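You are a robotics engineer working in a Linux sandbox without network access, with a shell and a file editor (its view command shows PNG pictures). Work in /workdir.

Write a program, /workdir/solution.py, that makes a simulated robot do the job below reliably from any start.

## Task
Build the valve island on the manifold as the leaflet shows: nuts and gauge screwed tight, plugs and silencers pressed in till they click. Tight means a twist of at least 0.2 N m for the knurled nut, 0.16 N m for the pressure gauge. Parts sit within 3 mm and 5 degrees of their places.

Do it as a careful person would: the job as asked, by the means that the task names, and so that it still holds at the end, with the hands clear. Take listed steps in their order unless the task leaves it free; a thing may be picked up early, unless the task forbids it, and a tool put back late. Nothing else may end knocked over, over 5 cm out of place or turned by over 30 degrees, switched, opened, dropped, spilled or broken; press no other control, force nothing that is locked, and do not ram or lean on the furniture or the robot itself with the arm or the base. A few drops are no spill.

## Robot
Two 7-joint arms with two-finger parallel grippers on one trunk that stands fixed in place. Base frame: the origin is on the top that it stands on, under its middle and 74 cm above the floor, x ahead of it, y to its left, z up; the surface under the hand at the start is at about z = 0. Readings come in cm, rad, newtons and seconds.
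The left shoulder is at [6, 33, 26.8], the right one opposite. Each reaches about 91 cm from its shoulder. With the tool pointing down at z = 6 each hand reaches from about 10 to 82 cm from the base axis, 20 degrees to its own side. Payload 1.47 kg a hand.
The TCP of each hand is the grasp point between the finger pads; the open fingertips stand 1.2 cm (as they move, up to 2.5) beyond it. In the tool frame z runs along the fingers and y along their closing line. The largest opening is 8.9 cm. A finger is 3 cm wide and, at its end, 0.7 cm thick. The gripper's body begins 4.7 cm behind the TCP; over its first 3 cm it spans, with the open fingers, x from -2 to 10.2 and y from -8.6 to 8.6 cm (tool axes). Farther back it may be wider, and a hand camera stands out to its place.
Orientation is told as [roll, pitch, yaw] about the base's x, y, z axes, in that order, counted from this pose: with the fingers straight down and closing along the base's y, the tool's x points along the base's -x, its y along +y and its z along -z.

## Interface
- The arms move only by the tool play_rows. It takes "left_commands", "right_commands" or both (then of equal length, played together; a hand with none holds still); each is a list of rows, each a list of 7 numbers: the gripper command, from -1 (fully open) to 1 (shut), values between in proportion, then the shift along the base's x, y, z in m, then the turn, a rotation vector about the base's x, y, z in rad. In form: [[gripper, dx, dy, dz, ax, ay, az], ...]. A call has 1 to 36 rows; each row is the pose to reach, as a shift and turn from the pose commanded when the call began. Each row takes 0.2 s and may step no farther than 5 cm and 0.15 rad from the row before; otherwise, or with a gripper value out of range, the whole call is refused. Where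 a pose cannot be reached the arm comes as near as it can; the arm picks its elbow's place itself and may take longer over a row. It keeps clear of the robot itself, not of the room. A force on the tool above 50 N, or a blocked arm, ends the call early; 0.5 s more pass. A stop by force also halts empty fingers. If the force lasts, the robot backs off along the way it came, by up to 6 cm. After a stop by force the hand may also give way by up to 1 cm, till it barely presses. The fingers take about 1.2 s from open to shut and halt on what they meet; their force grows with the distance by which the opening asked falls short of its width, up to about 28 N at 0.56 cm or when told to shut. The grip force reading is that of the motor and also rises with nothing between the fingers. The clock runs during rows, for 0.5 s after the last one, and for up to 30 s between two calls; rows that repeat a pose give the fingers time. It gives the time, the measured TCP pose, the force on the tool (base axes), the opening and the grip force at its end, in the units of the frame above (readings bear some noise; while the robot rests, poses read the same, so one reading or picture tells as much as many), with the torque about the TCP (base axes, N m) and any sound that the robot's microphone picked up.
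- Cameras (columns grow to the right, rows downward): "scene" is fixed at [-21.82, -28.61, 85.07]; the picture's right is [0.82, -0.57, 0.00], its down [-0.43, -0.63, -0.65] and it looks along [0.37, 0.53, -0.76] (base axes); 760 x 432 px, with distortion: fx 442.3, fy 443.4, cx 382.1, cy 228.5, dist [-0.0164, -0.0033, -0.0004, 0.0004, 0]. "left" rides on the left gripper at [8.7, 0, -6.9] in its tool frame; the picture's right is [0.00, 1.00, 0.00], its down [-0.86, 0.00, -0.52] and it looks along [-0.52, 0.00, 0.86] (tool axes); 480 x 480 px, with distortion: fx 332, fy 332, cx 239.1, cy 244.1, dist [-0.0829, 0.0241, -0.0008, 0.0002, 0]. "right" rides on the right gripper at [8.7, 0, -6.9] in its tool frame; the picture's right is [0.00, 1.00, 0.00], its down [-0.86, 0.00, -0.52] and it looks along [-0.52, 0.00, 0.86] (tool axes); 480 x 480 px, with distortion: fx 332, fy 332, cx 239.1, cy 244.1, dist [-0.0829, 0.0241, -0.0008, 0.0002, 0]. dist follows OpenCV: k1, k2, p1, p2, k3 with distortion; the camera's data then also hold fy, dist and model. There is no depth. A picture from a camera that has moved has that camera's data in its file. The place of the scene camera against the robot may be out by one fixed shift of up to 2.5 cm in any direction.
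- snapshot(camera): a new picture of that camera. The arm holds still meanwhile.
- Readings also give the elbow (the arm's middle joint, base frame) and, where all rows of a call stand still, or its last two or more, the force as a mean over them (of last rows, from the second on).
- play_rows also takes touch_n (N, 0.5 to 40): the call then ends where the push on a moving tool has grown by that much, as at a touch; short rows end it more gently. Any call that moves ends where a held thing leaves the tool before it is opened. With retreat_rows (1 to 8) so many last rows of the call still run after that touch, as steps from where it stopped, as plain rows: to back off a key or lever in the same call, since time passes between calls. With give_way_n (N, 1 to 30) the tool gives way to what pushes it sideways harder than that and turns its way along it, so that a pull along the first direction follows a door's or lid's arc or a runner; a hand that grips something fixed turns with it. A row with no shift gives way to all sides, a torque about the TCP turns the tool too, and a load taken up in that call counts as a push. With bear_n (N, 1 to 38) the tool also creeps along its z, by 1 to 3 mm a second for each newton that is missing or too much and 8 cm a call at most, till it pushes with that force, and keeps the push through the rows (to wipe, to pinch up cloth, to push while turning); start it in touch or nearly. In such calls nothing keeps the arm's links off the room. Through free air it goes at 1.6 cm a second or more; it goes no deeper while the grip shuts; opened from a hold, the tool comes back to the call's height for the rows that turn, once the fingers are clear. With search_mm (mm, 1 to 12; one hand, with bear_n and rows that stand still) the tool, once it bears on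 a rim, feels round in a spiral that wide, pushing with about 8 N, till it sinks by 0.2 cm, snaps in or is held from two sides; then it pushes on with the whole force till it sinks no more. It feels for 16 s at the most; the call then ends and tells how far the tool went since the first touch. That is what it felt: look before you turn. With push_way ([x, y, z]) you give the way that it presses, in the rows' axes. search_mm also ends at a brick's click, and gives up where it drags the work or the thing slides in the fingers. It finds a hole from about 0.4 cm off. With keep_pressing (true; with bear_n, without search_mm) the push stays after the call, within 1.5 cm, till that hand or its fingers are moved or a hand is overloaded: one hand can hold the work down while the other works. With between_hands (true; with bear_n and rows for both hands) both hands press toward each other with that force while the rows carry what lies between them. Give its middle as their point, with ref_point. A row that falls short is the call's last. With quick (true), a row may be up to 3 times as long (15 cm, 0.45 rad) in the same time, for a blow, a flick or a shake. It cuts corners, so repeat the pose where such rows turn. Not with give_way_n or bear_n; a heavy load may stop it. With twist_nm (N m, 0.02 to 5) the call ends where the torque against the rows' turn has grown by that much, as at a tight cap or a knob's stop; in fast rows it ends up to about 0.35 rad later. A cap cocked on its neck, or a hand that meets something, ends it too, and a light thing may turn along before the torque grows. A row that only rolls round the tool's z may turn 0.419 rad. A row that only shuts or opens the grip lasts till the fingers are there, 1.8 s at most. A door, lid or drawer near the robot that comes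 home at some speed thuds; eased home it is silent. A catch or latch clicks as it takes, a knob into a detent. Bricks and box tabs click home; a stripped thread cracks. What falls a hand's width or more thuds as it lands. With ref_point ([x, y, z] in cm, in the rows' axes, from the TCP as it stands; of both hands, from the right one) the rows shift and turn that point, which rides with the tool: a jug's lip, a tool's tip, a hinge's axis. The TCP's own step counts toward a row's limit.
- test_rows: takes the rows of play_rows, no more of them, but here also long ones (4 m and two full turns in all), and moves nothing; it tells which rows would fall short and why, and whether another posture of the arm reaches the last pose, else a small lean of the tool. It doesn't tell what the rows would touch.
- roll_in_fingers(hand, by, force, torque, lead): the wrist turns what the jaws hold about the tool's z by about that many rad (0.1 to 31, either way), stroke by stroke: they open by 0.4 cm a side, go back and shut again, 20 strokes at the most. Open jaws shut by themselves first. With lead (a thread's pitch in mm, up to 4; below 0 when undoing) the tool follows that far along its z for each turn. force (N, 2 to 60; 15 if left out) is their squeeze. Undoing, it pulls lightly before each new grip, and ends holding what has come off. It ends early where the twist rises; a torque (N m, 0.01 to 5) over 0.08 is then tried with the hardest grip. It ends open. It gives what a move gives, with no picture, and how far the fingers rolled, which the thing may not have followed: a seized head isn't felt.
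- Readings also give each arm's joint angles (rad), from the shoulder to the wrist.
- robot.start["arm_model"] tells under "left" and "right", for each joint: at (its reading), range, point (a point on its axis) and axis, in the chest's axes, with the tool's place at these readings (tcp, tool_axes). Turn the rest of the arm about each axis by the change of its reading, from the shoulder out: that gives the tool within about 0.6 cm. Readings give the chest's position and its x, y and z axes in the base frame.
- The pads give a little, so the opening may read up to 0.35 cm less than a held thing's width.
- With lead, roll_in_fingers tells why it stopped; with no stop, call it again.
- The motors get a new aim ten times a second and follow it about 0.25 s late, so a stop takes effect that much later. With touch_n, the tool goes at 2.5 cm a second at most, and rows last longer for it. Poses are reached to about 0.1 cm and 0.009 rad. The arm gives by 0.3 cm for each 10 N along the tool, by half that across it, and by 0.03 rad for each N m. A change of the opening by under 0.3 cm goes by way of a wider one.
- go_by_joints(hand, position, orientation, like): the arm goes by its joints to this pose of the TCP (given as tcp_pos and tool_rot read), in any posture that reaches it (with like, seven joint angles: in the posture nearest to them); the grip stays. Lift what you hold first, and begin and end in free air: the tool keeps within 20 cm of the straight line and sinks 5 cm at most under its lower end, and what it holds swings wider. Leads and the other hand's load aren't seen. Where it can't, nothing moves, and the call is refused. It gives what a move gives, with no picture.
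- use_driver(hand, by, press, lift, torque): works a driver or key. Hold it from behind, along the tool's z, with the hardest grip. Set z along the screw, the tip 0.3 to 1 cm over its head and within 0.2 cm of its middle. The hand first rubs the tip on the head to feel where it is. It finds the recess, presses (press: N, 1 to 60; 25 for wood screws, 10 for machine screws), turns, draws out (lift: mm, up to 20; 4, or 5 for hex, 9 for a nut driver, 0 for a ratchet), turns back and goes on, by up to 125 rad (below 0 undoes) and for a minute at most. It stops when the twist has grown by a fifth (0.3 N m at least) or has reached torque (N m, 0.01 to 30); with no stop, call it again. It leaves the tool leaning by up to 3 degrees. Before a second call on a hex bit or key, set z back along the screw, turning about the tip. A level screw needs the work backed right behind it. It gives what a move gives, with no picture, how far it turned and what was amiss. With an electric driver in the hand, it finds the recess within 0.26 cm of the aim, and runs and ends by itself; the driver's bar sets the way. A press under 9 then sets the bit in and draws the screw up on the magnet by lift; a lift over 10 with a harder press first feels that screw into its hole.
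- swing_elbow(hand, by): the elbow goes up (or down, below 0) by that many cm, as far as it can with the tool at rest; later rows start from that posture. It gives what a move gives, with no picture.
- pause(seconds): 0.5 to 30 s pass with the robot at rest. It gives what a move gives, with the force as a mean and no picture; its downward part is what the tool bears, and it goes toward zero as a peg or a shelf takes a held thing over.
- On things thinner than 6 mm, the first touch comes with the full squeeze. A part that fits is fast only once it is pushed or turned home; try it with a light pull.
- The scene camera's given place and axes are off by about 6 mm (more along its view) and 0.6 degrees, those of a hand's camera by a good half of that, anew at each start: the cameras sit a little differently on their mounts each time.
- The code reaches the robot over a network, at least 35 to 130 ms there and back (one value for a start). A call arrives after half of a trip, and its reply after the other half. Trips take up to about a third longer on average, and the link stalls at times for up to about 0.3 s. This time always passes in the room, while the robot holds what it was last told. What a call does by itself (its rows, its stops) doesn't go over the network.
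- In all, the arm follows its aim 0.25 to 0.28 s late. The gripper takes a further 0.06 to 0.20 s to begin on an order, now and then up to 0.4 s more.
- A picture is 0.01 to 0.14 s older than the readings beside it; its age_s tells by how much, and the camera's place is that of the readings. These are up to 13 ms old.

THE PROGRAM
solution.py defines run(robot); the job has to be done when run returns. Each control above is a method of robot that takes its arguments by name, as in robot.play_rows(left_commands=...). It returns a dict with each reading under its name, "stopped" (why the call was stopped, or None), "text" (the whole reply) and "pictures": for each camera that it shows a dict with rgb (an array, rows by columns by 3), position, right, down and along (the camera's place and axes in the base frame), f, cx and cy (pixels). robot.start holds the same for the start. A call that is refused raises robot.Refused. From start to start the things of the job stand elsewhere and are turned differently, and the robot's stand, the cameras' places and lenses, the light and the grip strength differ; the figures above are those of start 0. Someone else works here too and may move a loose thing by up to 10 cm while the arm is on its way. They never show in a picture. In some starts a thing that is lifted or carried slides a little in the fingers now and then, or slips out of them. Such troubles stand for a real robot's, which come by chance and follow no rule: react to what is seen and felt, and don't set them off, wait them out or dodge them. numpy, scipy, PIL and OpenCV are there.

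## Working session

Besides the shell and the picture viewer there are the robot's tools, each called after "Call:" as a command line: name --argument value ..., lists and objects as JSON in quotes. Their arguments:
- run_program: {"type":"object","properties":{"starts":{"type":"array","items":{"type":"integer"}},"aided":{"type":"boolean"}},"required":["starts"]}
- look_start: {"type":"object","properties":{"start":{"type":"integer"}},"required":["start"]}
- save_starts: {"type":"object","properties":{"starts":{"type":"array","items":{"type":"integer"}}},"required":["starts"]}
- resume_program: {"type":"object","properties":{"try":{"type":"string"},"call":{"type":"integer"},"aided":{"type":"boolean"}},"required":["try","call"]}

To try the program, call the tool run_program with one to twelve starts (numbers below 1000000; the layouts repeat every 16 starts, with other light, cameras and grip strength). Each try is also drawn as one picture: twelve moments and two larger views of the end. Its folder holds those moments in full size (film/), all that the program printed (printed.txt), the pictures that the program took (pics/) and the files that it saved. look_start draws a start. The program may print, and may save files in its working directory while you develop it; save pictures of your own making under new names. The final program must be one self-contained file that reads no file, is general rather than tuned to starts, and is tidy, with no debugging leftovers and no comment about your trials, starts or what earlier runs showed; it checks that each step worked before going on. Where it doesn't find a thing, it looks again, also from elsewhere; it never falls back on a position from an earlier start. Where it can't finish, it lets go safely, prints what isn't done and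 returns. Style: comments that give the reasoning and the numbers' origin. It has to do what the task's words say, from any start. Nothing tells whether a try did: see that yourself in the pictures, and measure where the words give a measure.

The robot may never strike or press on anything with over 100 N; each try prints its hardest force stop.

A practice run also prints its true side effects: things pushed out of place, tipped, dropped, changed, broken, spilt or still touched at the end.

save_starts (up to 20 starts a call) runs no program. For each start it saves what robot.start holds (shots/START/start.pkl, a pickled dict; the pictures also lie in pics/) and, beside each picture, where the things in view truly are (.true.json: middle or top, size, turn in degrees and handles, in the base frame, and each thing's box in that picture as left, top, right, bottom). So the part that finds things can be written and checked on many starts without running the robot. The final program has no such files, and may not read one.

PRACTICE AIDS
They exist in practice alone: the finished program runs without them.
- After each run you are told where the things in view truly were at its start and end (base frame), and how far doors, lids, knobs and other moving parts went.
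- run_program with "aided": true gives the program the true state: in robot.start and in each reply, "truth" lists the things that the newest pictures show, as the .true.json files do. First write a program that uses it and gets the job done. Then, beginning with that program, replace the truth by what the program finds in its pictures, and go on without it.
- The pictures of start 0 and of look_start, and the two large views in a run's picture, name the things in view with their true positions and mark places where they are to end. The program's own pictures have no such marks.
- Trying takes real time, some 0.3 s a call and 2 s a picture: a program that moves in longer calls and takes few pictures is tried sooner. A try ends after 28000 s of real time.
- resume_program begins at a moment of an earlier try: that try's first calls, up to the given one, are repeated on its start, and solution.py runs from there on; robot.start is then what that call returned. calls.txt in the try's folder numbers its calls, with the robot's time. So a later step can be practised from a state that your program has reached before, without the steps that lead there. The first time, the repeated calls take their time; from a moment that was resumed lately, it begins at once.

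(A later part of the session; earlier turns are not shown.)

```bash
cd /workdir; cat dev/src/70_grasps*
```

```text
# --------------------------------------------------------------------------------------
# Choosing a hand, a grasp and the arm's posture. Costs are in points: a plain grasp from
# above in the open has about 1, and one that is only just possible about 10.
# --------------------------------------------------------------------------------------
class Faces:
    """Two opposite sides of a part that the pads can hold, and the patch that both offer."""

    def __init__(self, middle, axis, width, patch, cost=0.0, best=0.0):
        self.pose = shift(middle) @ {"x": turn(Z, math.pi / 2), "y": np.eye(4),
                                     "z": turn(X, math.pi / 2)}[axis]
        self.width, self.half, self.cost = width, np.array(patch) / 2, cost
        self.best = best * X  # where on the patch the grip does most good


# Long parts are held between their middle and their hole. The other pairs of faces serve to
# right a part that lies on its side.
VALVE_FACES = [Faces((0, 0, 1.49), "y", 2.56, (8.36, 2.98), best=1.0),
               *(Faces((x, 0, 1.49), "z", 2.98, (2.2, 2.56), cost=1) for x in (-2.8, 3.0))]
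FACES = {
    BLUE_VALVE: VALVE_FACES, GOLD_VALVE: VALVE_FACES,
    COIL: [Faces((0, 0, 1.38), "y", 2.79, (7.58, 2.75), best=0.9),
           Faces((0, 0, 1.38), "z", 2.75, (7.58, 2.79), cost=1)],
    PLUG: [Faces((0, 0, 1.98), "y", 2.2, (2.4, 2.39)),
           Faces((-0.535, 0, 2.0), "x", 3.47, (1.2, 1.2), cost=2),
           Faces((0, 0, 1.585), "z", 3.17, (0.75, 1.15), cost=2)],
    NUT: [Faces((0, 0, 1.1), "y", 2.5, (0, 1.0))],
    SILENCER: [Faces((0, 0, 2.8), "y", 1.6, (0, 2.8))],
    GAUGE: [Faces((0, 0, 2.9), "y", 4.2, (0, 1.7))],
}


def plane_grid(half, counts):
    x, z = np.meshgrid(*(np.linspace(-h, h, n) for h, n in zip(half, counts)))
    return np.column_stack([x.ravel(), np.zeros(x.size), z.ravel()])


class Grasps:
    """Ways of holding a part: the tool's poses in its frame, with their faces and costs.

    Grasps of one group differ a little in where the pads lie, and not in how the tool is turned.
    """

    def __init__(self, tools, faces, costs, groups, leeway=0.1):
        self.tools, self.faces = np.array(tools), np.array(faces)
        self.leeway = leeway  # clearance to spare for a grasp that comes out a little different
        self.costs, self.groups = np.array(costs, float), np.array(groups)
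        self.widths = np.array([pair.width for pair in faces])


@functools.lru_cache(maxsize=None)
def grasps_for(kind):
    """Grasps from all round each pair of faces, rated by how much of them the pads cover."""
    rows, groups, body = [], itertools.count(1, 3), kind.solid(np.eye(4), 0.3)
    for faces in FACES[kind]:
        patch = plane_grid(faces.half, (25, 15))
        tips = plane_grid(faces.half + (0.9, 0.2), (11 if faces.half[0] else 7, 13))
        most = min(1.0, 2.7 / max(2 * faces.half[0], 0.1))
        balls = hand_balls(faces.width + 1.2)
        palm = balls[balls[:, 2] < -2]
        for angle, side in itertools.product(np.arange(24) * math.pi / 12, (0, math.pi)):
            tool = turn(Y, angle) @ FINGERS_DOWN @ turn(Z, side)
            across, _, along = np.moveaxis((patch - tips[:, None]) @ tool[:3, :3], -1, 0)
            covered = (np.abs(across) < 1.35) & (along < 0) & (along > -3.2)
            share = np.minimum(covered.mean(1) / most, 1)
            weights = covered / np.maximum(covered.sum(1, keepdims=True), 1)
            costs = (faces.cost + 2.5 * (1 - share) + 0.5 * np.abs((weights * across).sum(1))
                     + 0.25 * np.linalg.norm(weights @ patch - faces.best, axis=1))
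            tools = faces.pose @ shift(tips) @ tool @ shift(-fingertip(faces.width) * Z)
            good = (share > 0.28) & (clearance(apply(tools, palm[:, :3]), palm[:, 3], [body]) > 0)
            group = next(groups) + np.clip(np.round((tips - faces.best)[:, 0] / 4.5), -1, 1).astype(int)
            rows += [(tools[i], faces, costs[i], group[i]) for i in np.flatnonzero(good)]
    return Grasps(*zip(*rows))


def same_poses(kind, pose):
    """The poses that a part may be taken to have: a round one can be held at any spin."""
    count = 1 if not kind.round else 16 if abs(pose[2, 2]) > 0.99 else 2
    return pose @ turn(Z, np.arange(count) * math.tau / count)


# A way of getting at a part: its pose, the tool's poses from the part out to where it hovers,
# the joint angles there, and how far the fingers stand open.
Access = collections.namedtuple("Access", "cost place way joints opening")


class Site:
    """Where a part is taken or left: the poses that it may have there, and the hand's way out,
    which rises straight up and then draws back along the fingers."""

    def __init__(self, places, rise, back, margins=(0.8, 0.5), lean_cost=0.5):
        self.places, self.rise, self.back = places, rise, back
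        self.margins = margins  # by how much the fingers stand wider than the part, best first
        self.lean_cost = lean_cost

    def ways(self, tools):
        risen = shift(self.rise * Z) @ tools
        return np.array([tools, risen, risen @ shift(-self.back / 2 * Z), risen @ shift(-self.back * Z)])

    def admits(self, grasps, most_lean):
        """At which places each grasp has its pads side by side, leans little enough, and leaves
        the hand above the table. This is quick, and rules out most of them."""
        rows = self.places[:, 2] @ grasps.tools  # the tool's axes and origin, upward
        fit = (-rows[..., 2] > math.cos(most_lean)) & (np.abs(rows[..., 1]) < 0.1)
        for width in set(grasps.widths):
            some, balls = fit & (grasps.widths == width)[:, None], hand_balls(width)
            fit[some] = (rows[some][:, :3] @ balls[:, :3].T - balls[:, 3]).min(1) > -rows[some][:, 3]
        return fit

    def tightness(self, grasps, chosen, admitted, solids):
        """Cost and opening for the chosen grasps at each place, as far as the hand alone goes."""
        tools, widths, fit = grasps.tools[chosen], grasps.widths[chosen], admitted[chosen]
        costs, openings = np.full(fit.shape, np.inf), np.zeros(fit.shape)
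        for width, (rank, margin) in itertools.product(set(widths), enumerate(self.margins)):
            row, place = np.nonzero(fit & (widths == width)[:, None] & np.isinf(costs))
            ways = self.ways(self.places[place] @ tools[row])
            slack = way_slack(ways, width, width + margin, solids, grasps.leeway)
            row, place, slack = (values[slack > grasps.leeway] for values in (row, place, slack))
            costs[row, place] = 0.7 * rank + 1.2 * np.maximum(0.5 - slack, 0)
            openings[row, place] = width + margin
        return costs, openings

    def accesses(self, hand, kind, grasps, chosen, admitted, solids):
        """The hand's best access for each of the chosen grasps that has one."""
        tightness, openings = self.tightness(grasps, chosen, admitted, solids)
        row, place = np.nonzero(np.isfinite(tightness))
        index = chosen[row]
        ways = self.ways(self.places[place] @ grasps.tools[index])
        (costs, joints), leans = arm_costs(hand, ways), lean_of(ways[0])
        costs += tightness[row, place] + 2 * leans ** 2 + self.lean_cost * (leans > 0.1)
        found, load = {}, kind.balls
        for i in np.argsort(costs)[:np.isfinite(costs).sum()]:
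            if index[i] not in found:
                carried = apply(ways[2:, i] @ inverse(grasps.tools[index[i]]), load[:, :3])
                if clearance(carried, load[:, 3], solids).min() > 0:
                    found[index[i]] = Access(costs[i], self.places[place[i]], ways[:, i], joints[i],
                                             openings[row[i], place[i]])
        return found


def way_slack(ways, width, opening, solids, needed):
    """Least clearance of the hand along each of some ways, shut on a width or open."""
    balls = np.vstack([hand_balls(width), hand_balls(opening)])
    tips = balls[:, 2] > fingertip(opening) - 0.5
    slack = np.full(ways.shape[1], AMPLE)
    # Most ways fail at the fingertips, so those are tried first.
    checks = ([(ways[0], balls[tips], solids)]
              + [(tools, hand_balls(opening), solids + COLUMNS) for tools in ways]
              + [(tools, hand_balls(FULL_OPENING), GUARDED) for tools in ways])
    for tools, some, against in checks:
        alive = np.flatnonzero(slack > needed)
        centres = apply(tools[alive], some[:, :3])
        slack[alive] = np.minimum(slack[alive], clearance(centres, some[:, 3], against))
    return slack


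def strain(joints):
    """Cost of a posture. The robot swings the elbow once the last joint is beyond 1.7 rad; the
    arm is soft when stretched and near itself when folded; a straight wrist has to whirl."""
    elbow, wrist, roll = joints[..., 3], np.abs(joints[..., 5]), np.abs(joints[..., 6])
    return (1.5 * np.maximum(roll - 1.7, 0) + 4 * np.maximum(1.2 - elbow, 0)
            + 12 * np.maximum(elbow - 2.97, 0) + 10 * np.maximum(0.35 - wrist, 0))


def arm_costs(hand, ways, postures=POSTURES):
    """Cost of the arm's best posture for each of some ways, and its joint angles at their ends."""
    other_arm = hand.other.arm.solids(hand.other.parking_place())
    solids, balls = hand.cell.room.solids() + other_arm, hand_balls(FULL_OPENING)
    costs, ends = np.full(ways.shape[1], np.inf), np.zeros((ways.shape[1], 7))
    apart = np.min([clearance(apply(tools, balls[:, :3]), balls[:, 3], other_arm) for tools in ways], 0)
    for posture in postures:
        base = 2 * abs(posture[0]) + 1.5 * posture[1]
        index = np.flatnonzero((costs > base) & (apart > 0))
        joints, worst = None, np.zeros(len(index))
        for tools in ways:
            if not len(index):
                break
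            last = joints
            joints, valid = hand.arm.solve(tools[index], posture, seed=last)
            if last is not None:
                valid &= np.abs(joints - last).max(1) < 0.9
            index, joints, worst = index[valid], joints[valid], worst[valid]
            if len(index):
                slack = hand.arm.clearance(joints, solids)
                worst = np.maximum(worst, strain(joints) + 0.5 * (AMPLE - slack))
                index, joints, worst = (values[slack > 0.3] for values in (index, joints, worst))
        if len(index):
            total = (base + worst + 0.3 * (AMPLE - apart[index])
                     + 0.25 * effort(joints - hand.joints) + hand.reluctance(joints))
            better = total < costs[index]
            costs[index[better]], ends[index[better]] = total[better], joints[better]
    return costs, ends


# A hand with its access to each of one or two sites, by the same grasp.
Plan = collections.namedtuple("Plan", "cost hand faces accesses")
NO_PLAN = Plan(np.inf, None, None, None)


def shortlist(grasps, sites, admitted, solids, limit):
    """Of each group the grasp that does best at all the sites, as far as the hand alone goes.
    The cheap ones are tried first, which mostly rules out the rest."""
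    bounds, best = np.full(grasps.groups.max() + 1, limit), {}
    left = np.flatnonzero(np.all([fit.any(1) for fit in admitted], 0))
    left = left[np.lexsort((grasps.costs[left], grasps.groups[left]))]
    ranks = np.arange(len(left)) - np.searchsorted(grasps.groups[left], grasps.groups[left])
    for low, high in ((0, 3), (3, 12), (12, 40), (40, np.inf)):
        batch = left[(ranks >= low) & (ranks < high)]
        totals = grasps.costs[batch]
        for site, fit in sorted(zip(sites, admitted), key=lambda pair: len(pair[0].places)):
            hopeful = totals < bounds[grasps.groups[batch]]
            batch = batch[hopeful]
            totals = totals[hopeful] + site.tightness(grasps, batch, fit, solids)[0].min(1)
        for index, group, total in zip(batch, grasps.groups[batch], totals):
            if total < bounds[group]:
                bounds[group], best[group] = total, index
    return np.array(list(best.values()), int)


def plan_grasp(hands, kind, grasps, sites, solids):
    """The best hand and grasp that serve at all these sites. Leaning ones are slow to go
    through, so they are only tried where no plain one does well."""
    best = NO_PLAN
    for most_lean, enough in ((0.1, 3.5), (0.6, 5.0), (1.6, np.inf)):
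        admitted = [site.admits(grasps, most_lean) for site in sites]
        chosen = shortlist(grasps, sites, admitted, solids, best.cost)
        for hand in hands:
            left, found = chosen, []
            for site, fit in zip(sites, admitted):
                found.append(site.accesses(hand, kind, grasps, left, fit, solids))
                left = np.array(list(found[-1]), int)
            for index in left:
                accesses = [by_grasp[index] for by_grasp in found]
                cost = grasps.costs[index] + sum(access.cost for access in accesses)
                if cost < best.cost:
                    best = Plan(cost, hand, grasps.faces[index], accesses)
        if best.cost < enough:
            break
    return best
```

```bash
cd /workdir; cat dev/src/80_handling*
```

```text
# --------------------------------------------------------------------------------------
# Taking parts and putting them in
# --------------------------------------------------------------------------------------
TIGHT = {NUT: 0.2, GAUGE: 0.16}  # N m, as the task says
CLICKS = (PLUG, SILENCER)


class Seat:
    """A part's place on the manifold.

    The part meets the rim of its hole or the top of its stud `depth` cm above that place, and is
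    surely in once it has sunk by `entry` more: about half of what it sinks without force.
    """

    def __init__(self, name, kind, pose, depth, entry):
        self.name, self.kind, self.pose, self.depth, self.entry = name, kind, pose, depth, entry
        # A thread is best started with the tool upright, which can turn it at once.
        self.site = Site(same_poses(kind, pose), depth + 0.7, 4.0, lean_cost=2.0 if kind in TIGHT else 0.5)
        self.part = None  # what is in it,
        self.suspect = False  # whether working on that has gone wrong,
        self.fast = False  # whether it has been felt to be home, clicked or tight,
        self.done = False  # and whether it has then been found in its place


def approach(hand, access):
    """Travels to where an access begins, with the fingers as it wants them."""
    hand.other.park()
    if hand.held is None:
        hand.grip(min(access.opening, hand.asked))
    if effort(hand.joints - access.joints) > 0.05:
        hand.travel(access.joints)
    if hand.held is None:
        hand.grip(access.opening)


def close_in(hand, access, pose, step, name):
    """Goes on by feel to a pose. An access that doesn't get there is shunned from then on."""
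    if hand.line(pose, step=step, touch_n=6):
        hand.shunned.append(access.joints)
        raise Trouble(f"the hand was stopped on its way to the {name}")


def withdraw(hand, way):
    """Goes back out along a way, straight up at first."""
    rise = way[1][2, 3] - hand.aim[2, 3]
    if rise > 0.1:
        hand.nudge(rise * Z, step=min(0.4 * rise + 0.3, 1.5))
    if hand.line(way[-1]):
        raise Trouble("the hand stopped on its way out")


def fit_held(picture, shape, pose):
    """Fits a held part's edges with no more freedom than a grasp's and the camera's errors need.

    The camera lies between the planes of the pads, so the fingers hide nothing of the part.
    """
    across, closing, along = picture.tool[:3, :3].T
    freedom = np.array([(*0.06 * across, 0, 0, 0), (*0.1 * closing, 0, 0, 0), (*0.05 * along, 0, 0, 0),
                        (0, 0, 0, *0.01 * closing), (0, 0, 0, *0.01 * along)])
    return fit_edges(shape, pose, [picture], freedom, reaches=(4, 2.5, 1.5, 1.5))


def squared(hold, faces):
    """A hold with the faces drawn in between the pads and squared to them."""
    _, axis, _, middle = (hold @ faces.pose)[:3].T
    return shift(-middle[1] * Y) @ turn_about(middle, np.cross(axis, Y * np.sign(axis[1]))) @ hold


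def take(hand, part, plan):
    """Grips a part, sees that it is between the fingers as planned, and lifts it."""
    access, faces = plan.accesses[0], plan.faces
    try:
        close_in(hand, access, access.way[1], 0.5, part.kind.name)
        close_in(hand, access, access.way[0], 0.3, part.kind.name)
        hand.settle(access.way[0])
        hand.grip(0.0)
        if not -0.4 < hand.opening - faces.width < 0.3:
            raise Trouble(f"the fingers shut to {hand.opening:.1f} cm on the {part.kind.name}")
        hold = squared(inverse(hand.pose) @ access.place, faces)
        picture = hand.snapshot("grip")
        if part.kind is NUT:  # only from this close are its two sides told apart for sure
            hold = max((hold, hold @ turn_about(NUT_SHAPE.middle, math.pi * Y)),
                       key=lambda hold: fit_held(picture, NUT_SHAPE, hand.pose @ hold)[1])
        pose, support = fit_held(picture, part.kind.shape, hand.pose @ hold)
        log('   gripped', part.kind.name, 'support %.2f' % support, *difference(inverse(hand.pose) @ pose, hold), log_truth(part, picture, hand.pose @ hold))  #DBG
        # The same doubt three times over comes from the light rather than from the part.
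        if support < 0.38 and hand.refusals < 2:
            hand.refusals += 1
            raise Trouble(f"the {part.kind.name} is not between the fingers as it should be")
        hand.held, hand.faces, hand.hold, hand.sure, hand.refusals = part, faces, hold, True, 0
        hand.cell.room.parts.remove(part)
        part.in_the_way = False
    except Trouble:
        hand.grip(access.opening)
        part.sharpness = min(part.sharpness, SHARP / 2)
        raise
    finally:
        withdraw(hand, access.way)


def let_go(hand, opening):
    """Opens the fingers and tells the room where the part is."""
    part, hand.held = hand.held, None
    part.pose = hand.pose @ hand.hold
    hand.cell.room.parts.append(part)
    hand.grip(opening)
    return part


def follow_slip(hand):
    """Sees whether the held part has slid or tipped between the pads, and if so notes its hold.

    One picture hardly tells a shift along the line of sight, so slips count by how likely they
    are: weight pulls a part down and tips it about the pads, but doesn't push it aside.
    """
    picture, shape = hand.snapshot("hold"), hand.held.kind.shape
    known, (_, closing, _, pads) = hand.pose @ hand.hold, hand.pose[:3].T
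    slips = np.array(list(itertools.product(np.arange(-1, 7) * 0.25, *[np.arange(-3, 4) * 0.3] * 2)))
    doubts = 0.08 + np.abs(slips) @ (0.03, 0.4, 0.12) + 0.1 * (slips[:, 0] < 0)
    found, best = known, fit_held(picture, shape, known)[1]
    log('   hold', hand.held.kind.name, 'support %.2f' % best, log_truth(hand.held, picture, known))  #DBG
    for doubt, (drop, aside, tip) in sorted(zip(doubts, slips), key=lambda slip: slip[0]):
        if 0.85 - doubt < best:  # no picture bears out more of the edges than that
            break
        guess = shift(aside * np.cross(closing, Z) - drop * Z) @ turn_about(pads, tip / shape.radius * closing)
        pose, support = fit_held(picture, shape, guess @ known)
        if support - doubt > best and support > 0.5:
            found, best = pose, support - doubt
    if found is not known:
        hand.hold = squared(inverse(hand.pose) @ fit_held(picture, shape, found)[0], hand.faces)
        log('   SLIP', 'merit %.2f' % best, *difference(hand.pose @ hand.hold, known), log_truth(hand.held, picture, hand.pose @ hand.hold))  #DBG
    return found is not known


def set_down(hand, access):
    """Sets the held part on the open table, where whatever it touches first is the table."""
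    try:
        if not hand.line(access.way[1], step=0.5, touch_n=6):
            hand.line(moved(access.way[0], -0.8 * Z), step=0.12, touch_n=2.5)
        part = let_go(hand, access.opening)
        part.pose, part.sharpness = moved(part.pose, (access.place - part.pose)[2, 3] * Z), SHARP / 2
        part.moves += 1
    finally:
        withdraw(hand, access.way)


def pushers(corners):
    """Poses of the shut hand 0.7 cm behind a thing on the level z = 0 that is to go along x.
    Yields each with a cost and a group, as for grasps."""
    balls, top = hand_balls(0.0), corners[:, 2].max()
    turns = itertools.product(range(4), np.arange(-3, 4) * 0.26)
    for group, (quarter, lean) in enumerate(turns):
        tool = turn(Z, quarter * math.pi / 2) @ turn(Y, lean) @ FINGERS_DOWN @ shift(-fingertip(0.0) * Z)
        centres = apply(tool, balls[:, :3])
        fronts, lows = centres[:, 0] + balls[:, 3], centres[:, 2] - balls[:, 3]
        for height, aside in itertools.product((0.5, 0.4 * top), (0, 0.7, -0.7)):
            lift = height - lows.min()
            back = corners[:, 0].min() - 0.7 - fronts[lows + lift < top].max()
            # A finger's broad back keeps a part straighter than its edge does.
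            yield shift((back, aside, lift)) @ tool, abs(aside) + height + 2 * (1 - quarter % 2), group


def plan_shove(cell, part):
    """How to push a part toward the open with the shut fingers. That is planned like a grasp of
    nothing behind it, which has to serve before, during and after the push."""
    solids, corners = cell.room.solids([part]), apply(part.pose, part.kind.shape.corners)
    standing = [solid for solid in solids + COLUMNS if solid.high[2] > part.middle[2]]
    lengthwise = max(part.pose[:2, :3].T, key=lambda axis: round(np.linalg.norm(axis), 1))
    best, nothing = NO_PLAN, Faces((0, 0, 0), "y", 0.0, (0, 0))
    for length, eighth in itertools.product((8, 4), range(8)):
        here = flat(*part.middle[:2], corners[:, 2].min(),
                    math.atan2(*lengthwise[::-1]) + eighth * math.pi / 4)
        ahead = here[:3, 0]
        room = clearance(corners + np.arange(length)[:, None, None] * ahead, np.zeros(len(corners)), standing)
        cost = AMPLE - room[-1] + 2 * (8 - length)
        if (cost < best.cost and room.min() > min(room[0], 0) - 0.1
                and cell.room.on_table(part.middle + length * ahead, 6)):
            tools, costs, groups = zip(*pushers(apply(inverse(here), corners)))
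            grasps = Grasps(tools, [nothing] * len(tools), np.add(costs, cost), groups)
            sites = [Site(shift(way * ahead)[None] @ here, 3.5, 4.0, margins=(0.0,))
                     for way in (0, length / 2, length)]
            best = min(best, plan_grasp(cell.hands, part.kind, grasps, sites, solids),
                       key=lambda plan: plan.cost)
    return best


def shove(part, plan):
    """Pushes a part as planned, till something holds it up at the latest."""
    hand, (begin, _, end) = plan.hand, plan.accesses
    approach(hand, begin)
    way = begin.way
    try:
        close_in(hand, begin, way[1], 0.5, part.kind.name)
        close_in(hand, begin, way[0], 0.3, part.kind.name)
        hand.line(end.way[0], step=0.5, touch_n=8)
        by = (hand.aim - way[0])[:3, 3] * (1, 1, 0)
        hand.nudge(-0.8 * unit(by))
        way = shift(by - 0.8 * unit(by)) @ way
        part.pose, part.sharpness = moved(part.pose, by - unit(by)), 0.0
    finally:
        withdraw(hand, way)


class Insertion:
    """Putting the held part into its seat, by feel."""

    def __init__(self, hand, seat, access):
        self.hand, self.seat, self.access = hand, seat, access
        self.clicked = False

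    @property
    def height(self):
        """How far the part stands above its place, if it has not slid in the fingers."""
        return (self.hand.pose @ self.hand.hold)[2, 3] - self.seat.pose[2, 3]

    def listen(self):
        self.clicked |= bool(re.search(r"heard:.*(snap|click)", self.hand.cell.reply["text"]))
        log('      height', self.height, 'clicked' if self.clicked else '')  #DBG

    def sink(self, to, force, step=0.12):
        """Lowers the part to a height, or till it bears. The robot stops 0.25 s late, which at
        0.12 cm a row adds some 4 N. Returns whether it bore."""
        stopped = self.hand.nudge((to - self.height) * Z, step=step, touch_n=force)
        self.listen()
        return bool(stopped)

    def search(self):
        """Has the robot feel round with the part, and push it in as far as it will go."""
        # A part that comes free on its stud runs down at a speed that grows with the force.
        hand, force = self.hand, 16 if self.seat.kind is PLUG else 8 if self.seat.depth > 4 else 10
        still = [(0.0, hand.aim)] * 2
        found = hand.play(still, bear_n=force, search_mm=4, push_way=[0, 0, -1])
        self.listen()
        if not found:  # the spiral has ended anywhere, and may be pushing the part aside
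            hand.play(still * 3, give_way_n=2)
            hand.aim = hand.pose

    def run(self):
        hand, seat = self.hand, self.seat
        try:
            self.find_entry()
            if seat.kind in TIGHT:
                self.start_thread()
            else:
                seat.fast = self.click() if seat.kind in CLICKS else self.slide()
            seat.part = let_go(hand, self.access.opening)
            seat.part.pose, seat.part.fitted = seat.pose, True
        except Trouble:
            hand.sure = False
            raise
        finally:
            withdraw(hand, self.access.way)

    def find_entry(self):
        """Studs and holes have 0.05 cm of play, so a part often lands on their chamfer and needs
        a search. That reaches 0.4 cm; more tries lie along the pads, where a part may slide.

        A part that hangs lower than thought meets the rim early, so the first touch counts.
        """
        hand, seat = self.hand, self.seat
        home, rim = self.access.place @ inverse(hand.hold), seat.depth
        for offset in (0, 0.4, -0.4):
            above = moved(home, offset * unit(np.cross(home[:3, 1], Z)) + (rim + 0.45) * Z)
            if not hand.line(above, step=0.5, touch_n=6):
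                hand.settle(above)
                self.sink(seat.depth - seat.entry - 0.4, 4)
            rim = max(rim, self.height)
            if rim > seat.depth + 1.0:
                hand.shunned.append(self.access.joints)
                raise Trouble(f"something is in the way over the place of the {seat.name}")
            if self.height > seat.depth - seat.entry:
                self.search()
            if self.height < rim - seat.entry:
                return
            hand.nudge((rim + 0.45 - self.height) * Z)
        raise Trouble(f"the {seat.name} finds no way in")

    def slide(self):
        """Down the stud, where a search frees a part that binds, and onto the pin that holds the
        part straight."""
        hand = self.hand
        stud = apply(self.seat.pose, self.seat.kind.shape.prisms[1].base)
        for _ in range(2):
            if self.height > 1.1 and self.sink(1.0, 8, step=0.5):
                self.search()
        for yaw in (0, 0, 0.025, -0.05, 0.075, -0.1, 0.05):  # half a degree is 0.04 cm at the pin
            if yaw:
                hand.line(shift(0.2 * Z) @ turn_about(stud, yaw * Z) @ hand.aim, step=0.2)
            bore = self.sink(-0.5, 10, step=0.15)
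            if self.height < 0.15:
                return bore and self.height > -0.2
            # The stud, which guides the part by now, is to have its way with the tool.
            hand.line(moved(hand.aim, (hand.pose - hand.aim)[:3, 3] * (1, 1, 0)))
        if self.height > 0.9:
            raise Trouble(f"the {self.seat.name} sticks {self.height:.1f} cm above its place")
        return False

    def click(self):
        """Pushes the part past its catch, which takes up to 15 N; the pads slip at about 20 N."""
        if not self.clicked or self.height > 0.13:
            self.sink(-0.6, 15)
        if abs(self.height) > 0.15:
            return False
        if not self.clicked:  # a click may go unheard: a light pull tells
            self.clicked = bool(self.hand.nudge(0.5 * Z, step=0.07, touch_n=3)) and self.height < 0.2
            self.sink(-0.3, 5)
        return self.clicked

    def start_thread(self):
        """Turns the part under a light push, as far as there is room, before it is let go."""
        hand, axis = self.hand, self.seat.pose[:3, 3]
        poses = np.array([turn_about(axis, -angle * Z) @ hand.aim for angle in np.arange(1, 13) * 0.125])
        joints, solids, count = hand.joints, hand.surroundings(), 0
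        balls = hand_balls(self.access.opening)
        for pose in poses:
            (joints,), (valid,) = hand.arm.solve(pose[None], seed=joints)
            if not valid or abs(joints[6]) > 2.6 or hand.slack(joints[None], solids, balls)[0] < 0.1:
                break
            count += 1
        if count:
            hand.play([(0.0, moved(pose, -0.1 * Z)) for pose in poses[:count]], twist_nm=0.2)
            turned = turn_about(axis, difference(hand.aim, self.access.way[0])[1] * Z)
            self.access = self.access._replace(way=turned @ self.access.way)


def plan_upright(cell, seat, point, width, opening, spans):
    """A hand, and its access with the fingers straight down to a point in a seat's frame, from
    which it can roll clockwise by one of these numbers of sixteenths of half a turn."""
    rolls = turn(Z, -np.arange(32) * math.pi / 16)
    tools = seat.pose @ shift(point) @ rolls @ FINGERS_DOWN @ shift(-fingertip(width) * Z)
    ways = Site(None, 3.5, 1.5).ways(tools)
    slack = way_slack(ways, width, opening, cell.room.solids([seat.part]), 0.05)
    best = (np.inf, None, None, 0)
    for hand, posture in itertools.product(cell.hands, POSTURES):
        costs, joints = arm_costs(hand, ways, [posture])
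        costs = np.where(slack > 0.05, costs + 1.2 * np.maximum(0.5 - slack, 0), np.inf)
        for begin, span in itertools.product(range(32), spans):
            index = (begin + np.arange(span + 1)) % 32
            cost = costs[index].max() + (24 / span if span else 0)  # short strokes take longer
            if cost < best[0] and np.abs(np.diff(joints[index], axis=0)).max(initial=0) < 0.5:
                best = (cost, hand, Access(cost, seat.pose, ways[:, begin], joints[begin], opening), span)
    if best[1] is None:
        raise Trouble(f"no hand gets at the {seat.name} from above")
    log('   upright', best[1].name, 'cost', best[0], 'span', best[3], best[2].joints)  #DBG
    return best[1:]


def press(cell, seat):
    """Presses on a seat's part with the shut fingertips, hard enough for a catch if it has one.
    Returns by how much its top then stands too high."""
    # Valves and coils are pressed over the pin that they sit on, clear of their stud.
    shape = seat.kind.shape
    point = (-1.7, 0, shape.prisms[0].length) if shape.radius > 3.5 else (0, 0, shape.corners[:, 2].max())
    hand, access, _ = plan_upright(cell, seat, point, 0.0, 0.0, [0])
    approach(hand, access)
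    try:
        if not hand.line(moved(access.way[0], 1.7 * Z), step=0.5, touch_n=6):
            hand.settle(hand.aim)
            hand.line(moved(access.way[0], -1.2 * Z), step=0.15, touch_n=4 if seat.kind in TIGHT else 20)
        log('   pressed', seat.name, hand.pose[2, 3] - access.way[0][2, 3])  #DBG
        return hand.pose[2, 3] - access.way[0][2, 3]
    finally:
        withdraw(hand, access.way)


class Screwing:
    """Running a nut or the gauge down its thread, stroke by stroke, and tightening it."""

    def __init__(self, cell, seat):
        self.seat, self.tight = seat, TIGHT[seat.kind]
        faces = FACES[seat.kind][0]
        # The pads are long enough to cover the part all the way down its thread.
        tips = (0, 0, 0.45 if seat.kind is NUT else 1.9)
        self.hand, self.access, span = plan_upright(cell, seat, tips, faces.width, faces.width + 0.9,
                                                    (16, 12, 8, 6, 4))
        self.width = faces.width
        self.stroke = 0.985 * span * math.pi / 16  # just short of half a turn at the most
        self.angle = self.turned = 0.0

    def poses(self, to, step):
        """The tool's poses from here to an angle of the stroke. Going forward it sinks a little
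        faster than the thread does, so as to keep a light push on it."""
        angles = np.linspace(self.angle, to, math.ceil(abs(to - self.angle) / step) + 1)
        return [moved(self.centre, -0.03 * angle * Z, -angle * Z) for angle in (*angles[1:], to)]

    def turn(self, to, step, **options):
        """Turns the part on to an angle of the stroke. Returns whether that was cut short."""
        stopped = self.hand.play([(0.0, pose) for pose in self.poses(to, step)], **options)
        if stopped:
            halfway = moved(self.centre, spin=-self.stroke / 2 * Z)
            to = self.stroke / 2 - difference(self.hand.aim, halfway)[1][2]
        self.angle, self.turned = to, self.turned + to - self.angle
        return bool(stopped)

    def regrip(self):
        """Opens, rolls back to the stroke's beginning and shuts."""
        hand = self.hand
        back = [(self.access.opening, pose) for pose in [hand.aim] * 2 + self.poses(0.0, 0.4)]
        if hand.play(back * bool(self.angle) + [(0.0, self.centre)] * 2):
            raise Trouble(f"the fingers met something round the {self.seat.name}")
        self.angle = 0.0
        if abs(hand.opening - self.width) > 0.4:
            raise Trouble(f"the fingers shut to {hand.opening:.1f} cm on the {self.seat.name}")

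    def tighten(self):
        """Turns on in small steps and reads the twist at rest. Returns the most that it held for
        two steps; that is all the pads can give once they ride over the nut's corners, which they
        do every eighth of a turn."""
        twists, most = [], 0.0
        while most < 1.5 * self.tight and len(twists) < 22:
            if self.angle > self.stroke - 0.05:
                self.regrip()
            self.turn(self.angle + 0.05, 0.06)
            twists.append(self.hand.reading("torque")[2])
            most = max(most, np.mean(twists[-2:]) if len(twists) > 1 else 0)
        log('   twists', np.array(twists), 'most', most, 'turned', self.turned)  #DBG
        return most

    def run(self):
        """Returns True once the part is tight, or False if the arm has to come anew first."""
        hand, access = self.hand, self.access
        approach(hand, access)
        self.seat.suspect = True
        try:
            close_in(hand, access, access.way[0], 0.5, self.seat.name)
            hand.settle(access.way[0])
            self.centre = hand.aim
            # The threads take 41 and 25 rad. The gauge's wide drum doesn't slip in the pads, so
            # it is turned slowly enough for a stop to come in time.
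            while self.turned < 60:
                self.regrip()
                if self.turned and abs(hand.joints[2] - access.joints[2]) > 0.6:
                    return False  # the robot has let the elbow wander
                if self.turn(self.stroke, 0.4 if self.seat.kind is NUT else 0.22, twist_nm=0.13):
                    if self.tighten() > 1.1 * self.tight:
                        return True
            raise Trouble(f"the {self.seat.name} turns without getting tight")
        finally:
            hand.grip(access.opening)
            way = access.way.copy()
            way[:, :3, :3] = hand.aim[:3, :3]
            withdraw(hand, way)
```

```bash
cd /workdir; cat dev/src/85_job* dev/src/90_run*; cat dev/e22.py; cat dev/ev.py
```

```text
# --------------------------------------------------------------------------------------
# The job
# --------------------------------------------------------------------------------------
def leaflet_seats(manifold):
    """The 19 places in the leaflet's order; stations count from the silencers' end."""
    valves = (BLUE_VALVE, GOLD_VALVE, GOLD_VALVE, BLUE_VALVE)
    # Each layer of a station: its kinds, its x and z, and the seat's depth and entry.
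    layers = ((valves, 0.0, MANIFOLD_TOP, 7.1, 0.9), ((COIL,) * 4, 0.2, 5.8, 4.1, 0.9),
              ((NUT,) * 4, STUD_X, 8.6, 1.3, 0.4), ((PLUG,) * 4, -2.2, 7.82, 0.77, 0.26))
    seats = [Seat(f"{kind.name} of station {number}", kind, manifold @ flat(x, y, z), *heights)
             for kinds, x, z, *heights in layers
             for number, (kind, y) in enumerate(zip(kinds, STATIONS), 1)]
    seats += [Seat(f"{name} silencer", SILENCER, manifold @ flat(*hole, 1.42), 1.38, 0.5)
              for name, hole in zip(("far", "near"), SILENCER_HOLES)]
    return seats + [Seat("gauge", GAUGE, manifold @ flat(*GAUGE_HOLE, 1.7), 1.1, 0.33)]


def pick_site(part):
    return Site(same_poses(part.kind, part.pose), 1.2, 7.0, margins=(1.2, 0.6))


class Job:
    def __init__(self, cell):
        self.cell, self.room = cell, cell.room
        self.seats = leaflet_seats(cell.room.manifold)
        self.views = []  # (hand, point, picture) of the last close looks

    def build(self):
        self.mark_hemmed_in()
        for seat in self.seats:
            self.fill(seat)

    def fill(self, seat):
        """Takes one step after another from how things stand, till the seat's part is in place."""
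        troubles = []
        for hand in self.cell.hands:
            hand.shunned.clear()
        log('SEAT', seat.name)  #DBG
        for _ in range(80):
            try:
                holder = next((hand for hand in self.cell.hands if hand.held is not None), None)
                if self.cell.lost:
                    self.recover(seat, *self.cell.lost.pop())
                elif holder is not None:
                    self.deliver(holder, seat)
                elif seat.part is None:
                    self.fetch(seat)
                else:
                    self.finish(seat)
            except Trouble as trouble:
                troubles.append(trouble)
                log('TROUBLE', trouble)  #DBG
            if seat.done:
                return
            if len(troubles) > 14:
                break
        raise Trouble(f"gave up on the {seat.name}" + "".join(f": {last}" for last in troubles[-1:]))

    def put_away(self):
        """Sets down whatever the hands still hold."""
        for hand in self.cell.hands:
            hand.sure = False
            for _ in range(4):
                with contextlib.suppress(Trouble):
                    if hand.held is not None:
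                        self.deliver(hand, self.seats[0])

    # ---- choosing ----

    def mark_hemmed_in(self):
        """Marks the parts that the growing island would put out of reach before their turn."""
        for part in self.room.parts:
            turn_comes = [seat.kind for seat in self.seats].index(part.kind)
            if np.abs(apply(inverse(self.room.manifold), part.middle)[0]) < 16:
                solids = self.room.solids(self.room.parts)
                island = [seat.kind.solid(seat.pose, 0.15) for seat in self.seats[:turn_comes + 3]]
                now, later = (plan_grasp(self.cell.hands, part.kind, grasps_for(part.kind),
                                         [pick_site(part)], solids + more).cost for more in ([], island))
                part.in_the_way = later >= max(now + 2, 7)
                log('   hemmed', part.kind.name, part.middle, now, later, part.in_the_way)  #DBG

    def spot(self, hand, seat, part, rest):
        """A site on the open table where this hand can leave a part for a hand that can fit it."""
        def off_best_reach(points, hand):
            return np.maximum(np.abs(np.linalg.norm(points - hand.arm.foot, axis=-1) - 43) - 8, 0)

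        kind, goal = part.kind, seat.pose[:3, 3]
        points = np.mgrid[10:62:2, -80:80:2, 1:2].reshape(3, -1).T
        points = points[self.room.on_table(points, 8)]
        free = np.min([solid.distance(points) for solid in self.room.solids([part]) + COLUMNS
                       if solid.high[2] > 0.5], 0)
        fitter = min(self.cell.hands, key=lambda hand: off_best_reach(goal, hand))
        if part.moves % 3 != 2 and off_best_reach(goal, hand) < 12:
            fitter = hand
        merit = np.minimum(free, 12) - 0.25 * (off_best_reach(points, hand) + off_best_reach(points, fitter))
        merit[free < kind.shape.radius + 0.5] = -np.inf
        places = []
        for _ in range(3):
            point = points[merit.argmax()]
            merit[np.linalg.norm(points - point, axis=1) < 8] = -np.inf
            for yaw in kind.yaws(rest, 8):
                pose = turn(Z, yaw) @ rest
                pose = moved(pose, (point - apply(pose, kind.shape.middle)) * (1, 1, 0))
                places.append(same_poses(kind, pose))
        return Site(np.concatenate(places), 1.2, 7.0)

    def stage(self, hand, seat, part, rest):
        """Where to set a part down in one of its ways of lying, and what it then costs to go on.

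        Unless it is upright, only a leaning grasp takes it further: it has to lie so that the
        hand has room for that.
        """
        site = self.spot(hand, seat, part, rest)
        if rest is part.kind.rests[0]:
            return site, 9
        options = [(None, np.inf)]
        for extra, onward in ((9, seat.site), (16, self.spot(hand, seat, part, part.kind.rests[0]))):
            plan = plan_grasp(self.cell.hands, part.kind, grasps_for(part.kind), [site, onward],
                              self.room.solids([part]))
            if plan is not NO_PLAN:
                options.append((Site(plan.accesses[0].place[None], 1.2, 7.0), extra + plan.cost / 2))
        return min(options, key=lambda option: option[1])

    def plan(self, hands, part, seat):
        """How to get a part, loose or held, to its seat; and whether that goes directly.

        If not, it is first set down in the open: upright if it can be, or else on end or as it lies.
        """
        kind, solids = part.kind, self.room.solids([part])
        if hands[0].held is part:
            sites = []
            grasps = Grasps([inverse(hands[0].hold)], [hands[0].faces], [0], [0], leeway=-0.08)
        else:
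            sites = [pick_site(part)]
            grasps = grasps_for(kind)
        best = direct = NO_PLAN
        if kind is seat.kind and (hands[0].sure or sites):
            best = direct = plan_grasp(hands, kind, grasps, sites + [seat.site], solids)
        own_seat = next(seat for seat in self.seats if seat.kind is kind and not seat.done)
        ups = same_poses(kind, part.pose)[:, 2, :3]
        lying = max(kind.rests, key=lambda rest: (ups @ rest[2, :3]).max())
        for rest, hand in itertools.product(kind.stages + [lying], hands):
            wear = 8 * part.moves  # moving a part about again and again leads nowhere
            if best.cost < wear + (9 if rest is kind.rests[0] else 13):
                continue
            anywhere = plan_grasp([hand], kind, grasps, sites + [self.spot(hand, own_seat, part, rest)], solids)
            if anywhere is NO_PLAN:
                continue
            site, extra = self.stage(hand, own_seat, part, rest)
            plan = NO_PLAN if site is None else plan_grasp([hand], kind, grasps, sites + [site], solids)
            if plan is NO_PLAN:
                plan, extra = anywhere, 30 if rest is lying else 22
            if plan.cost + extra + wear < best.cost:
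                best = plan._replace(cost=plan.cost + extra + wear)
        log('   plan', kind.name, part.middle, 'tilt %.0f' % math.degrees(tilt_of(part.pose)), 'sharp %.0f' % part.sharpness, 'direct' if best is direct else 'RESTAGE', log_plan(best))  #DBG
        return best, best is direct

    # ---- looking ----

    def look_at(self, point, distance, afresh=()):
        """Pictures a place with the hand that is better placed for it."""
        hands = sorted(self.cell.hands, key=lambda hand: abs(np.linalg.norm(point - hand.arm.foot) - 38))
        for hand in hands:
            try:
                picture = hand.view(point, distance, leans=(-0.3, 0, -0.54, -0.8, 0.3, -1.1),
                                    unlike=self.last_views(hand, point), why="look")
            except Trouble:
                if hand is hands[-1]:
                    raise
            else:
                self.views = self.views[-2:] + [(hand, point, picture)]
                self.room.observe(picture, afresh)
                return picture

    def last_views(self, hand, point):
        return [picture for other, place, picture in self.views
                if other is hand and np.linalg.norm(place - point) < 3]

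    def look_closely(self, part):
        """Looks at a part from up to three sides till it shows sharply; else it isn't there."""
        for distance in (17, 20, 24):
            self.look_at(part.middle, distance, [part])
            if part not in self.room.parts or part.sharpness >= SHARP:
                return
        self.room.parts.remove(part)

    def loose(self, kind):
        return [part for part in self.room.parts if part.kind is kind and not part.fitted]

    def search(self, kind):
        for _, picture in self.cell.sweep():
            self.room.observe(picture)
            if self.loose(kind):
                return
        raise Trouble(f"no loose {kind.name} is to be seen")

    # ---- the steps ----

    def fetch(self, seat):
        """Goes for the part that is easiest to bring to a seat, and takes it if it is as expected."""
        parts = [part for part in self.room.parts if part.in_the_way] or self.loose(seat.kind)
        if not parts:
            return self.search(seat.kind)
        options = []
        for part in sorted(parts, key=lambda part: (-part.moves, tilt_of(part.pose), -part.sharpness)):
            options.append((*self.plan(self.cell.hands, part, seat), part))
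            if options[-1][0].cost < 3.5:
                break
        plan, direct, part = min(options, key=lambda option: option[0].cost)
        if not direct or plan is NO_PLAN:
            blurred = [part for part in parts if part.sharpness < SHARP]
            if blurred:
                return self.look_closely(blurred[0])
        if plan is NO_PLAN:
            plan = plan_shove(self.cell, part)
            log('   shove', part.kind.name, part.middle, log_plan(plan))  #DBG
            if plan is NO_PLAN:
                part.in_the_way = False
                raise Trouble(f"no hand gets at a {part.kind.name}")
            shove(part, plan)
            return self.look_at(part.middle, 28)

        hand = plan.hand
        approach(hand, plan.accesses[0])
        picture = hand.look("hover")
        self.room.observe(picture, [part])
        log('   seen', part in self.room.parts, 'sharp %.0f' % part.sharpness, log_truth(part, picture))  #DBG
        if part not in self.room.parts:
            return self.look_at(part.middle, 34)  # it can't have been moved far
        if part.sharpness < SHARP:
            return self.look_closely(part)
        plan, _ = self.plan([hand], part, seat)
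        if plan is not NO_PLAN:
            access = plan.accesses[0]
            by, spin = difference(access.way[-1], hand.aim)
            if (np.linalg.norm(by) < 2.5 and np.linalg.norm(spin) < 0.3
                    and np.abs(access.joints - hand.joints).max() < 0.5):
                hand.grip(access.opening)
                hand.line(access.way[-1])
                try:
                    take(hand, part, plan)
                except Trouble:
                    if part in self.room.parts:  # it may have been moved at the last moment
                        self.look_at(part.middle, 30, [part])
                    raise

    def deliver(self, hand, seat):
        """Brings the held part to its seat, or to where it can be taken better."""
        plan, direct = self.plan([hand], hand.held, seat)
        if plan is NO_PLAN:
            raise Trouble(f"there is no place for the {hand.held.kind.name} as it is held")
        access = plan.accesses[0]
        approach(hand, access)
        if not direct:
            set_down(hand, access)
        elif not follow_slip(hand):
            Insertion(hand, seat, access).run()

    def recover(self, seat, kind, point):
        """Looks for a part that has got away. It may have dropped into its seat."""
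        known = len(self.loose(kind))
        for distance in (30, 40, 52):
            picture = self.look_at(point * (1, 1, 0), distance)
            if len(self.loose(kind)) > known:
                return
            if kind is seat.kind and np.linalg.norm((point - seat.pose[:3, 3])[:2]) < 5:
                if self.shows(seat, picture, 0.7):
                    seat.part = Part(kind, seat.pose)
                    seat.part.fitted = seat.suspect = True
                    return self.room.parts.append(seat.part)

    @staticmethod
    def shows(seat, picture, within):
        """Whether a picture shows a seat's part within so many cm of its place."""
        freedom = np.diag([0.1, 0.1, 0.3, 0.02, 0.02, 0.03])
        pose, support = fit_edges(seat.kind.shape, seat.pose, [picture], freedom, reaches=(8, 5, 3, 2, 2))
        by, spin = difference(pose, seat.pose)
        log('   SEATED', seat.name, 'support %.2f' % support, by, spin, log_truth(Part(seat.kind, seat.pose), picture))  #DBG
        return support > 0.42 and np.linalg.norm(by) < within and np.linalg.norm(spin) < 0.07

    def finish(self, seat):
        """One step toward a part that is fast in its seat and known to be in its place. Where a
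        picture doesn't show that, the fingertips have the last word."""
        hand = min(self.cell.hands, key=lambda hand: hand.parked)
        if seat.fast and self.shows(seat, hand.look("seated"), 0.27):
            seat.done = True
        elif seat.kind in TIGHT and not seat.fast and not seat.suspect:
            seat.fast = Screwing(self.cell, seat).run()
            seat.suspect = False
        else:
            self.feel(seat)

    def feel(self, seat):
        """Presses on a seat's part and acts on the height at which that stands."""
        height, part = press(self.cell, seat), seat.part
        seat.done = abs(height) < 0.12 and (seat.fast or seat.kind not in TIGHT)
        if seat.done:
            return
        seat.fast = seat.suspect = False
        if height < -0.3:
            seat.part = None
            self.room.parts.remove(part)
            self.cell.lost.append((seat.kind, seat.pose[:3, 3]))
        elif seat.kind not in TIGHT or height > seat.depth - seat.entry:
            # It is taken out to be put in anew.
            site = Site(same_poses(seat.kind, moved(seat.pose, height * Z)), seat.site.rise - height, 4.0)
            plan = plan_grasp(self.cell.hands, seat.kind, grasps_for(seat.kind), [site, seat.site],
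                              self.room.solids([part]))
            if plan is not NO_PLAN:
                approach(plan.hand, plan.accesses[0])
                take(plan.hand, part, plan)
                seat.part, part.fitted = None, False
        raise Trouble(f"the top of the {seat.name} was {height:.1f} cm off its height")


def run(robot):
    cell, job = Cell(robot), None
    pickle.dump(dict(robot.start), open('start.pkl', 'wb'))  #DBG
    try:
        cell.survey()
        R = cell.room; pickle.dump((R.manifold, R.plate, R.leaflet, R.low, R.high, R.right_limit, {h.name: h.mount for h in cell.hands}), open('room.pkl', 'wb')); log('SURVEY', [sum(p.kind is k for p in R.parts) for k in KINDS])  #DBG
        job = Job(cell)
        job.build()
        print("The valve island is built.")
    except (Trouble, robot.Refused) as trouble:
        undone = [seat.name for seat in job.seats if not seat.done] if job else ["all of it"]
        print(f"Stopped, {trouble}. Not done: {', '.join(undone)}.")
        if job:
            job.put_away()
    except Exception: log(traceback.format_exc()); print(traceback.format_exc()[-600:])  #DBG
    for hand in cell.hands:
        with contextlib.suppress(Trouble):
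            hand.park()
    print("done", job and sum(seat.done for seat in job.seats), cell.reply["time"])  #DBG


# experiment: each seat's part is dropped once, and that very part has to be fitted
_take = take
_STATE = {"drop": False, "rng": None, "hidden": []}
def take(hand, part, plan):
    _take(hand, part, plan)
    if not _STATE["drop"] or part.kind is not _STATE["kind"]:
        return
    _STATE["drop"] = False
    rng = _STATE["rng"]
    goals = []
    for i in range(30):
        a = rng.uniform(0, math.tau); tilt = rng.uniform(0.3, 1.3 if part.kind is NUT else 1.0)
        goals.append(moved(hand.aim, (rng.uniform(-5, 5), rng.uniform(-5, 5), rng.uniform(0, 8)), tilt * np.array([math.cos(a), math.sin(a), 0])))
    try:
        hand.reach_any(np.array(goals), np.arange(30) * 0.3)
    except Trouble as t:
        log('   (no drop pose)', t)
        if hand.held is None:
            raise
    _STATE["hidden"] = [p for p in hand.cell.room.parts if p.kind is part.kind]
    hand.held = None
    hand.grip(6.0)
    hand.grip(0.0)
    hand.cell.lost.append((part.kind, hand.pose[:3, 3]))
    log('   DROPPED', part.kind.name, hand.pose[:3, 3])
    raise Trouble("dropped on purpose")


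def _loose(self, kind):
    return [p for p in self.room.parts if p.kind is kind and not p.fitted and p not in _STATE["hidden"]]
Job.loose = _loose


def _quick(self):
    _STATE["rng"] = np.random.default_rng(int(abs(self.room.manifold[0, 3]) * 1e4))
    self.mark_hemmed_in()
    for index in (0, 1, 4, 5, 8, 9, 12, 16, 18):
        _STATE.update(drop=index != 5, kind=self.seats[index].kind, hidden=[])
        try:
            self.fill(self.seats[index])
        except Trouble as t:
            log('FAILED', t); print('FAILED', t)
            _STATE.update(drop=False, hidden=[])
            self.fill(self.seats[index])
Job.build = _quick
# helpers for offline evaluation
import sys,glob,pickle,time,os; sys.path.insert(0,'/workdir/dev')
from lib import *
import lib
lib._LOG[0]=open('/tmp/ev_log.txt','w')
class Stub: pass
_cells={}
def cell_for(f):
    dd=os.path.dirname(f)
    if dd not in _cells:
        c=Stub(); c.robot=Stub(); c.robot.start=c.reply=pickle.load(open(dd+'/start.pkl','rb')); c.hands=[Hand(c,'left'),Hand(c,'right')]; _cells[dd]=c
    return _cells[dd]
def load(f,mounts=None,mask=True):
    d=pickle.load(open(f,'rb')); p=dict(d['pic']); p['rgb']=cv2.imdecode(p['rgb'],1); h=d['cam']
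    if h=='scene': P=Picture(p,camera_pose(p),np.eye(4))
    else:
        tool=tool_pose(d[h+'_tcp_pos'],*d[h+'_tool_rot'])
        P=Picture(p,tool,inverse(tool)@d['pose'] if mounts is None else mounts[h])
        if mask:
            c=cell_for(f); c.reply=d

            c.hands[h=='right'].hide_robot(P)
    P.d=d; P.hand=h; P.truth=d['truth']; P.f=f; return P
def save(name,ims,cols=None,scale=1):
    ims=[cv2.resize(i,None,fx=scale,fy=scale,interpolation=cv2.INTER_CUBIC if scale>1 else cv2.INTER_AREA) if scale!=1 else i for i in ims]
    ims=[np.dstack([i]*3) if i.ndim==2 else i for i in ims]; cols=cols or len(ims)
    H=max(i.shape[0] for i in ims);W=max(i.shape[1] for i in ims)
    ims=[cv2.copyMakeBorder(i,0,H-i.shape[0],0,W-i.shape[1],0) for i in ims]
    while len(ims)%cols: ims.append(ims[0]*0)
    cv2.imwrite(name,np.vstack([np.hstack(ims[i:i+cols]) for i in range(0,len(ims),cols)])[...,::-1])
def load_old(f):
    d=pickle.load(open(f,'rb')); h=d['cam']; tool=tool_pose(d[h+'_tcp_pos'],*d[h+'_tool_rot'])
    v=np.array({'left':[0.009,-0.054,-0.135,-0.003,0.005,-0.003],'right':[0.447,0.196,0.67,-0.005,-0.002,0.001]}[h])
    m=frame((0,1,0),unit((-.856,0,-.517)),unit((-.517,0,.856)),(8.65,0,-6.93))@shift(v[:3])@turn_by(v[3:])
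    P=Picture(d['pictures'][h],tool,m); P.d=d; P.hand=h; P.truth=d.get('truth'); P.f=f; return P
def overlay(P,shape,pose,size=300,span=None,colour=(255,0,255),gain=1.0,txt=None):
    mid=apply(pose,shape.middle); c=P.project(mid); half=span or 1.1*shape.radius*P.focal[0]/np.linalg.norm(mid-P.eye); s=size/2/half
    M=np.array([[s,0,size/2-s*c[0]],[0,s,size/2-s*c[1]]]); im=cv2.warpAffine(P.rgb,M,(size,size),flags=cv2.INTER_CUBIC)
    if gain!=1: im=(255*(im/255.)**(1/gain)).astype(np.uint8)
    pts=shape.edges(pose,P)[0]
    if len(pts):
        for q in P.project(pts)@M[:,:2].T+M[:,2]: cv2.circle(im,tuple(np.round(q*8).astype(int)),5,colour,-1,cv2.LINE_AA,3)
    if txt: cv2.putText(im,txt,(2,12),0,0.42,(255,255,0),1)
    return im
def kind_of(t):
    for k in KINDS:
        w=k.name.split()
        if all(x in t['name'] for x in w): return k
def compare(parts,truth):
    out=[]; used=set()
    for t in truth:
        k=kind_of(t)
        if k is None: continue
        near=sorted(parts,key=lambda p:np.linalg.norm(p.middle[:2]-t['centre'][:2]))[:1]
        if not near or np.linalg.norm(near[0].middle[:2]-t['centre'][:2])>2: out.append('MISS %s %s'%(k.name,t['centre'])); continue
        p=near[0]; used.add(id(p)); e=p.middle-t['centre']; dy=math.degrees(wrap(yaw_of(p.pose)-math.radians(t['yaw']+90)))
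        bad=p.kind is not k or abs(math.degrees(tilt_of(p.pose))-t['tilt'])>10 or (not k.round and t['tilt']<2 and abs(dy)>10) or np.abs(e).max()>0.6
        if bad: out.append('BAD %s as %s e%s dyaw %.0f tilt %.0f/%d'%(k.name,p.kind.name,e,dy,math.degrees(tilt_of(p.pose)),t['tilt']))
    return out+['extra %s %s t%.0f'%(p.kind.name,p.middle,math.degrees(tilt_of(p.pose))) for p in parts if id(p) not in used]
def all_truth(Ps):
    out=[]
    for P in Ps:
        for t in P.truth:
            if not any(u['name']==t['name'] and np.linalg.norm(np.subtract(u['centre'],t['centre']))<0.5 for u in out): out.append(t)
    return out
DIRS=sorted(glob.glob('/workdir/runs/01[67]_start*'))
def room_of(d):
    R=Room(-46.5); R.manifold,R.plate,R.leaflet,R.low,R.high,R.right_limit,mounts=pickle.load(open(d+'/room.pkl','rb'))
    if os.path.exists(d+'/fix.pkl'): R.plate,R.leaflet=pickle.load(open(d+'/fix.pkl','rb'))
    R.low=np.array([-8,R.manifold[1,3]-65]); R.high=R.manifold[:2,3]+(47.5,65); return R,mounts
def pics_of(d,pat='p*.pkl'):
    R,mounts=room_of(d); last={}; out=[]
    for f in sorted(glob.glob(d+'/p[0-9]*.pkl')):
        import fnmatch
        want=any(fnmatch.fnmatch(os.path.basename(f),p) for p in pat.split(','))
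        if not want and (len(last)==2 or 'over' not in f): continue
        P=load(f,mounts); last[P.hand]=P.balance(R.expected(P),last.get(P.hand))
        if want: out.append(P)
    return R,out
def aim_of(P,d=18): return apply(P.pose,(0,0,d))
def true_pose(t):
    k=kind_of(t); T=flat(0,0,0,math.radians(t['yaw']+90)); m=apply(T,k.shape.middle); lvl=2.0 if t['centre'][2]-k.shape.middle[2]>1 else 0.0
    return k,shift((t['centre'][0]-m[0],t['centre'][1]-m[1],lvl))@T
```

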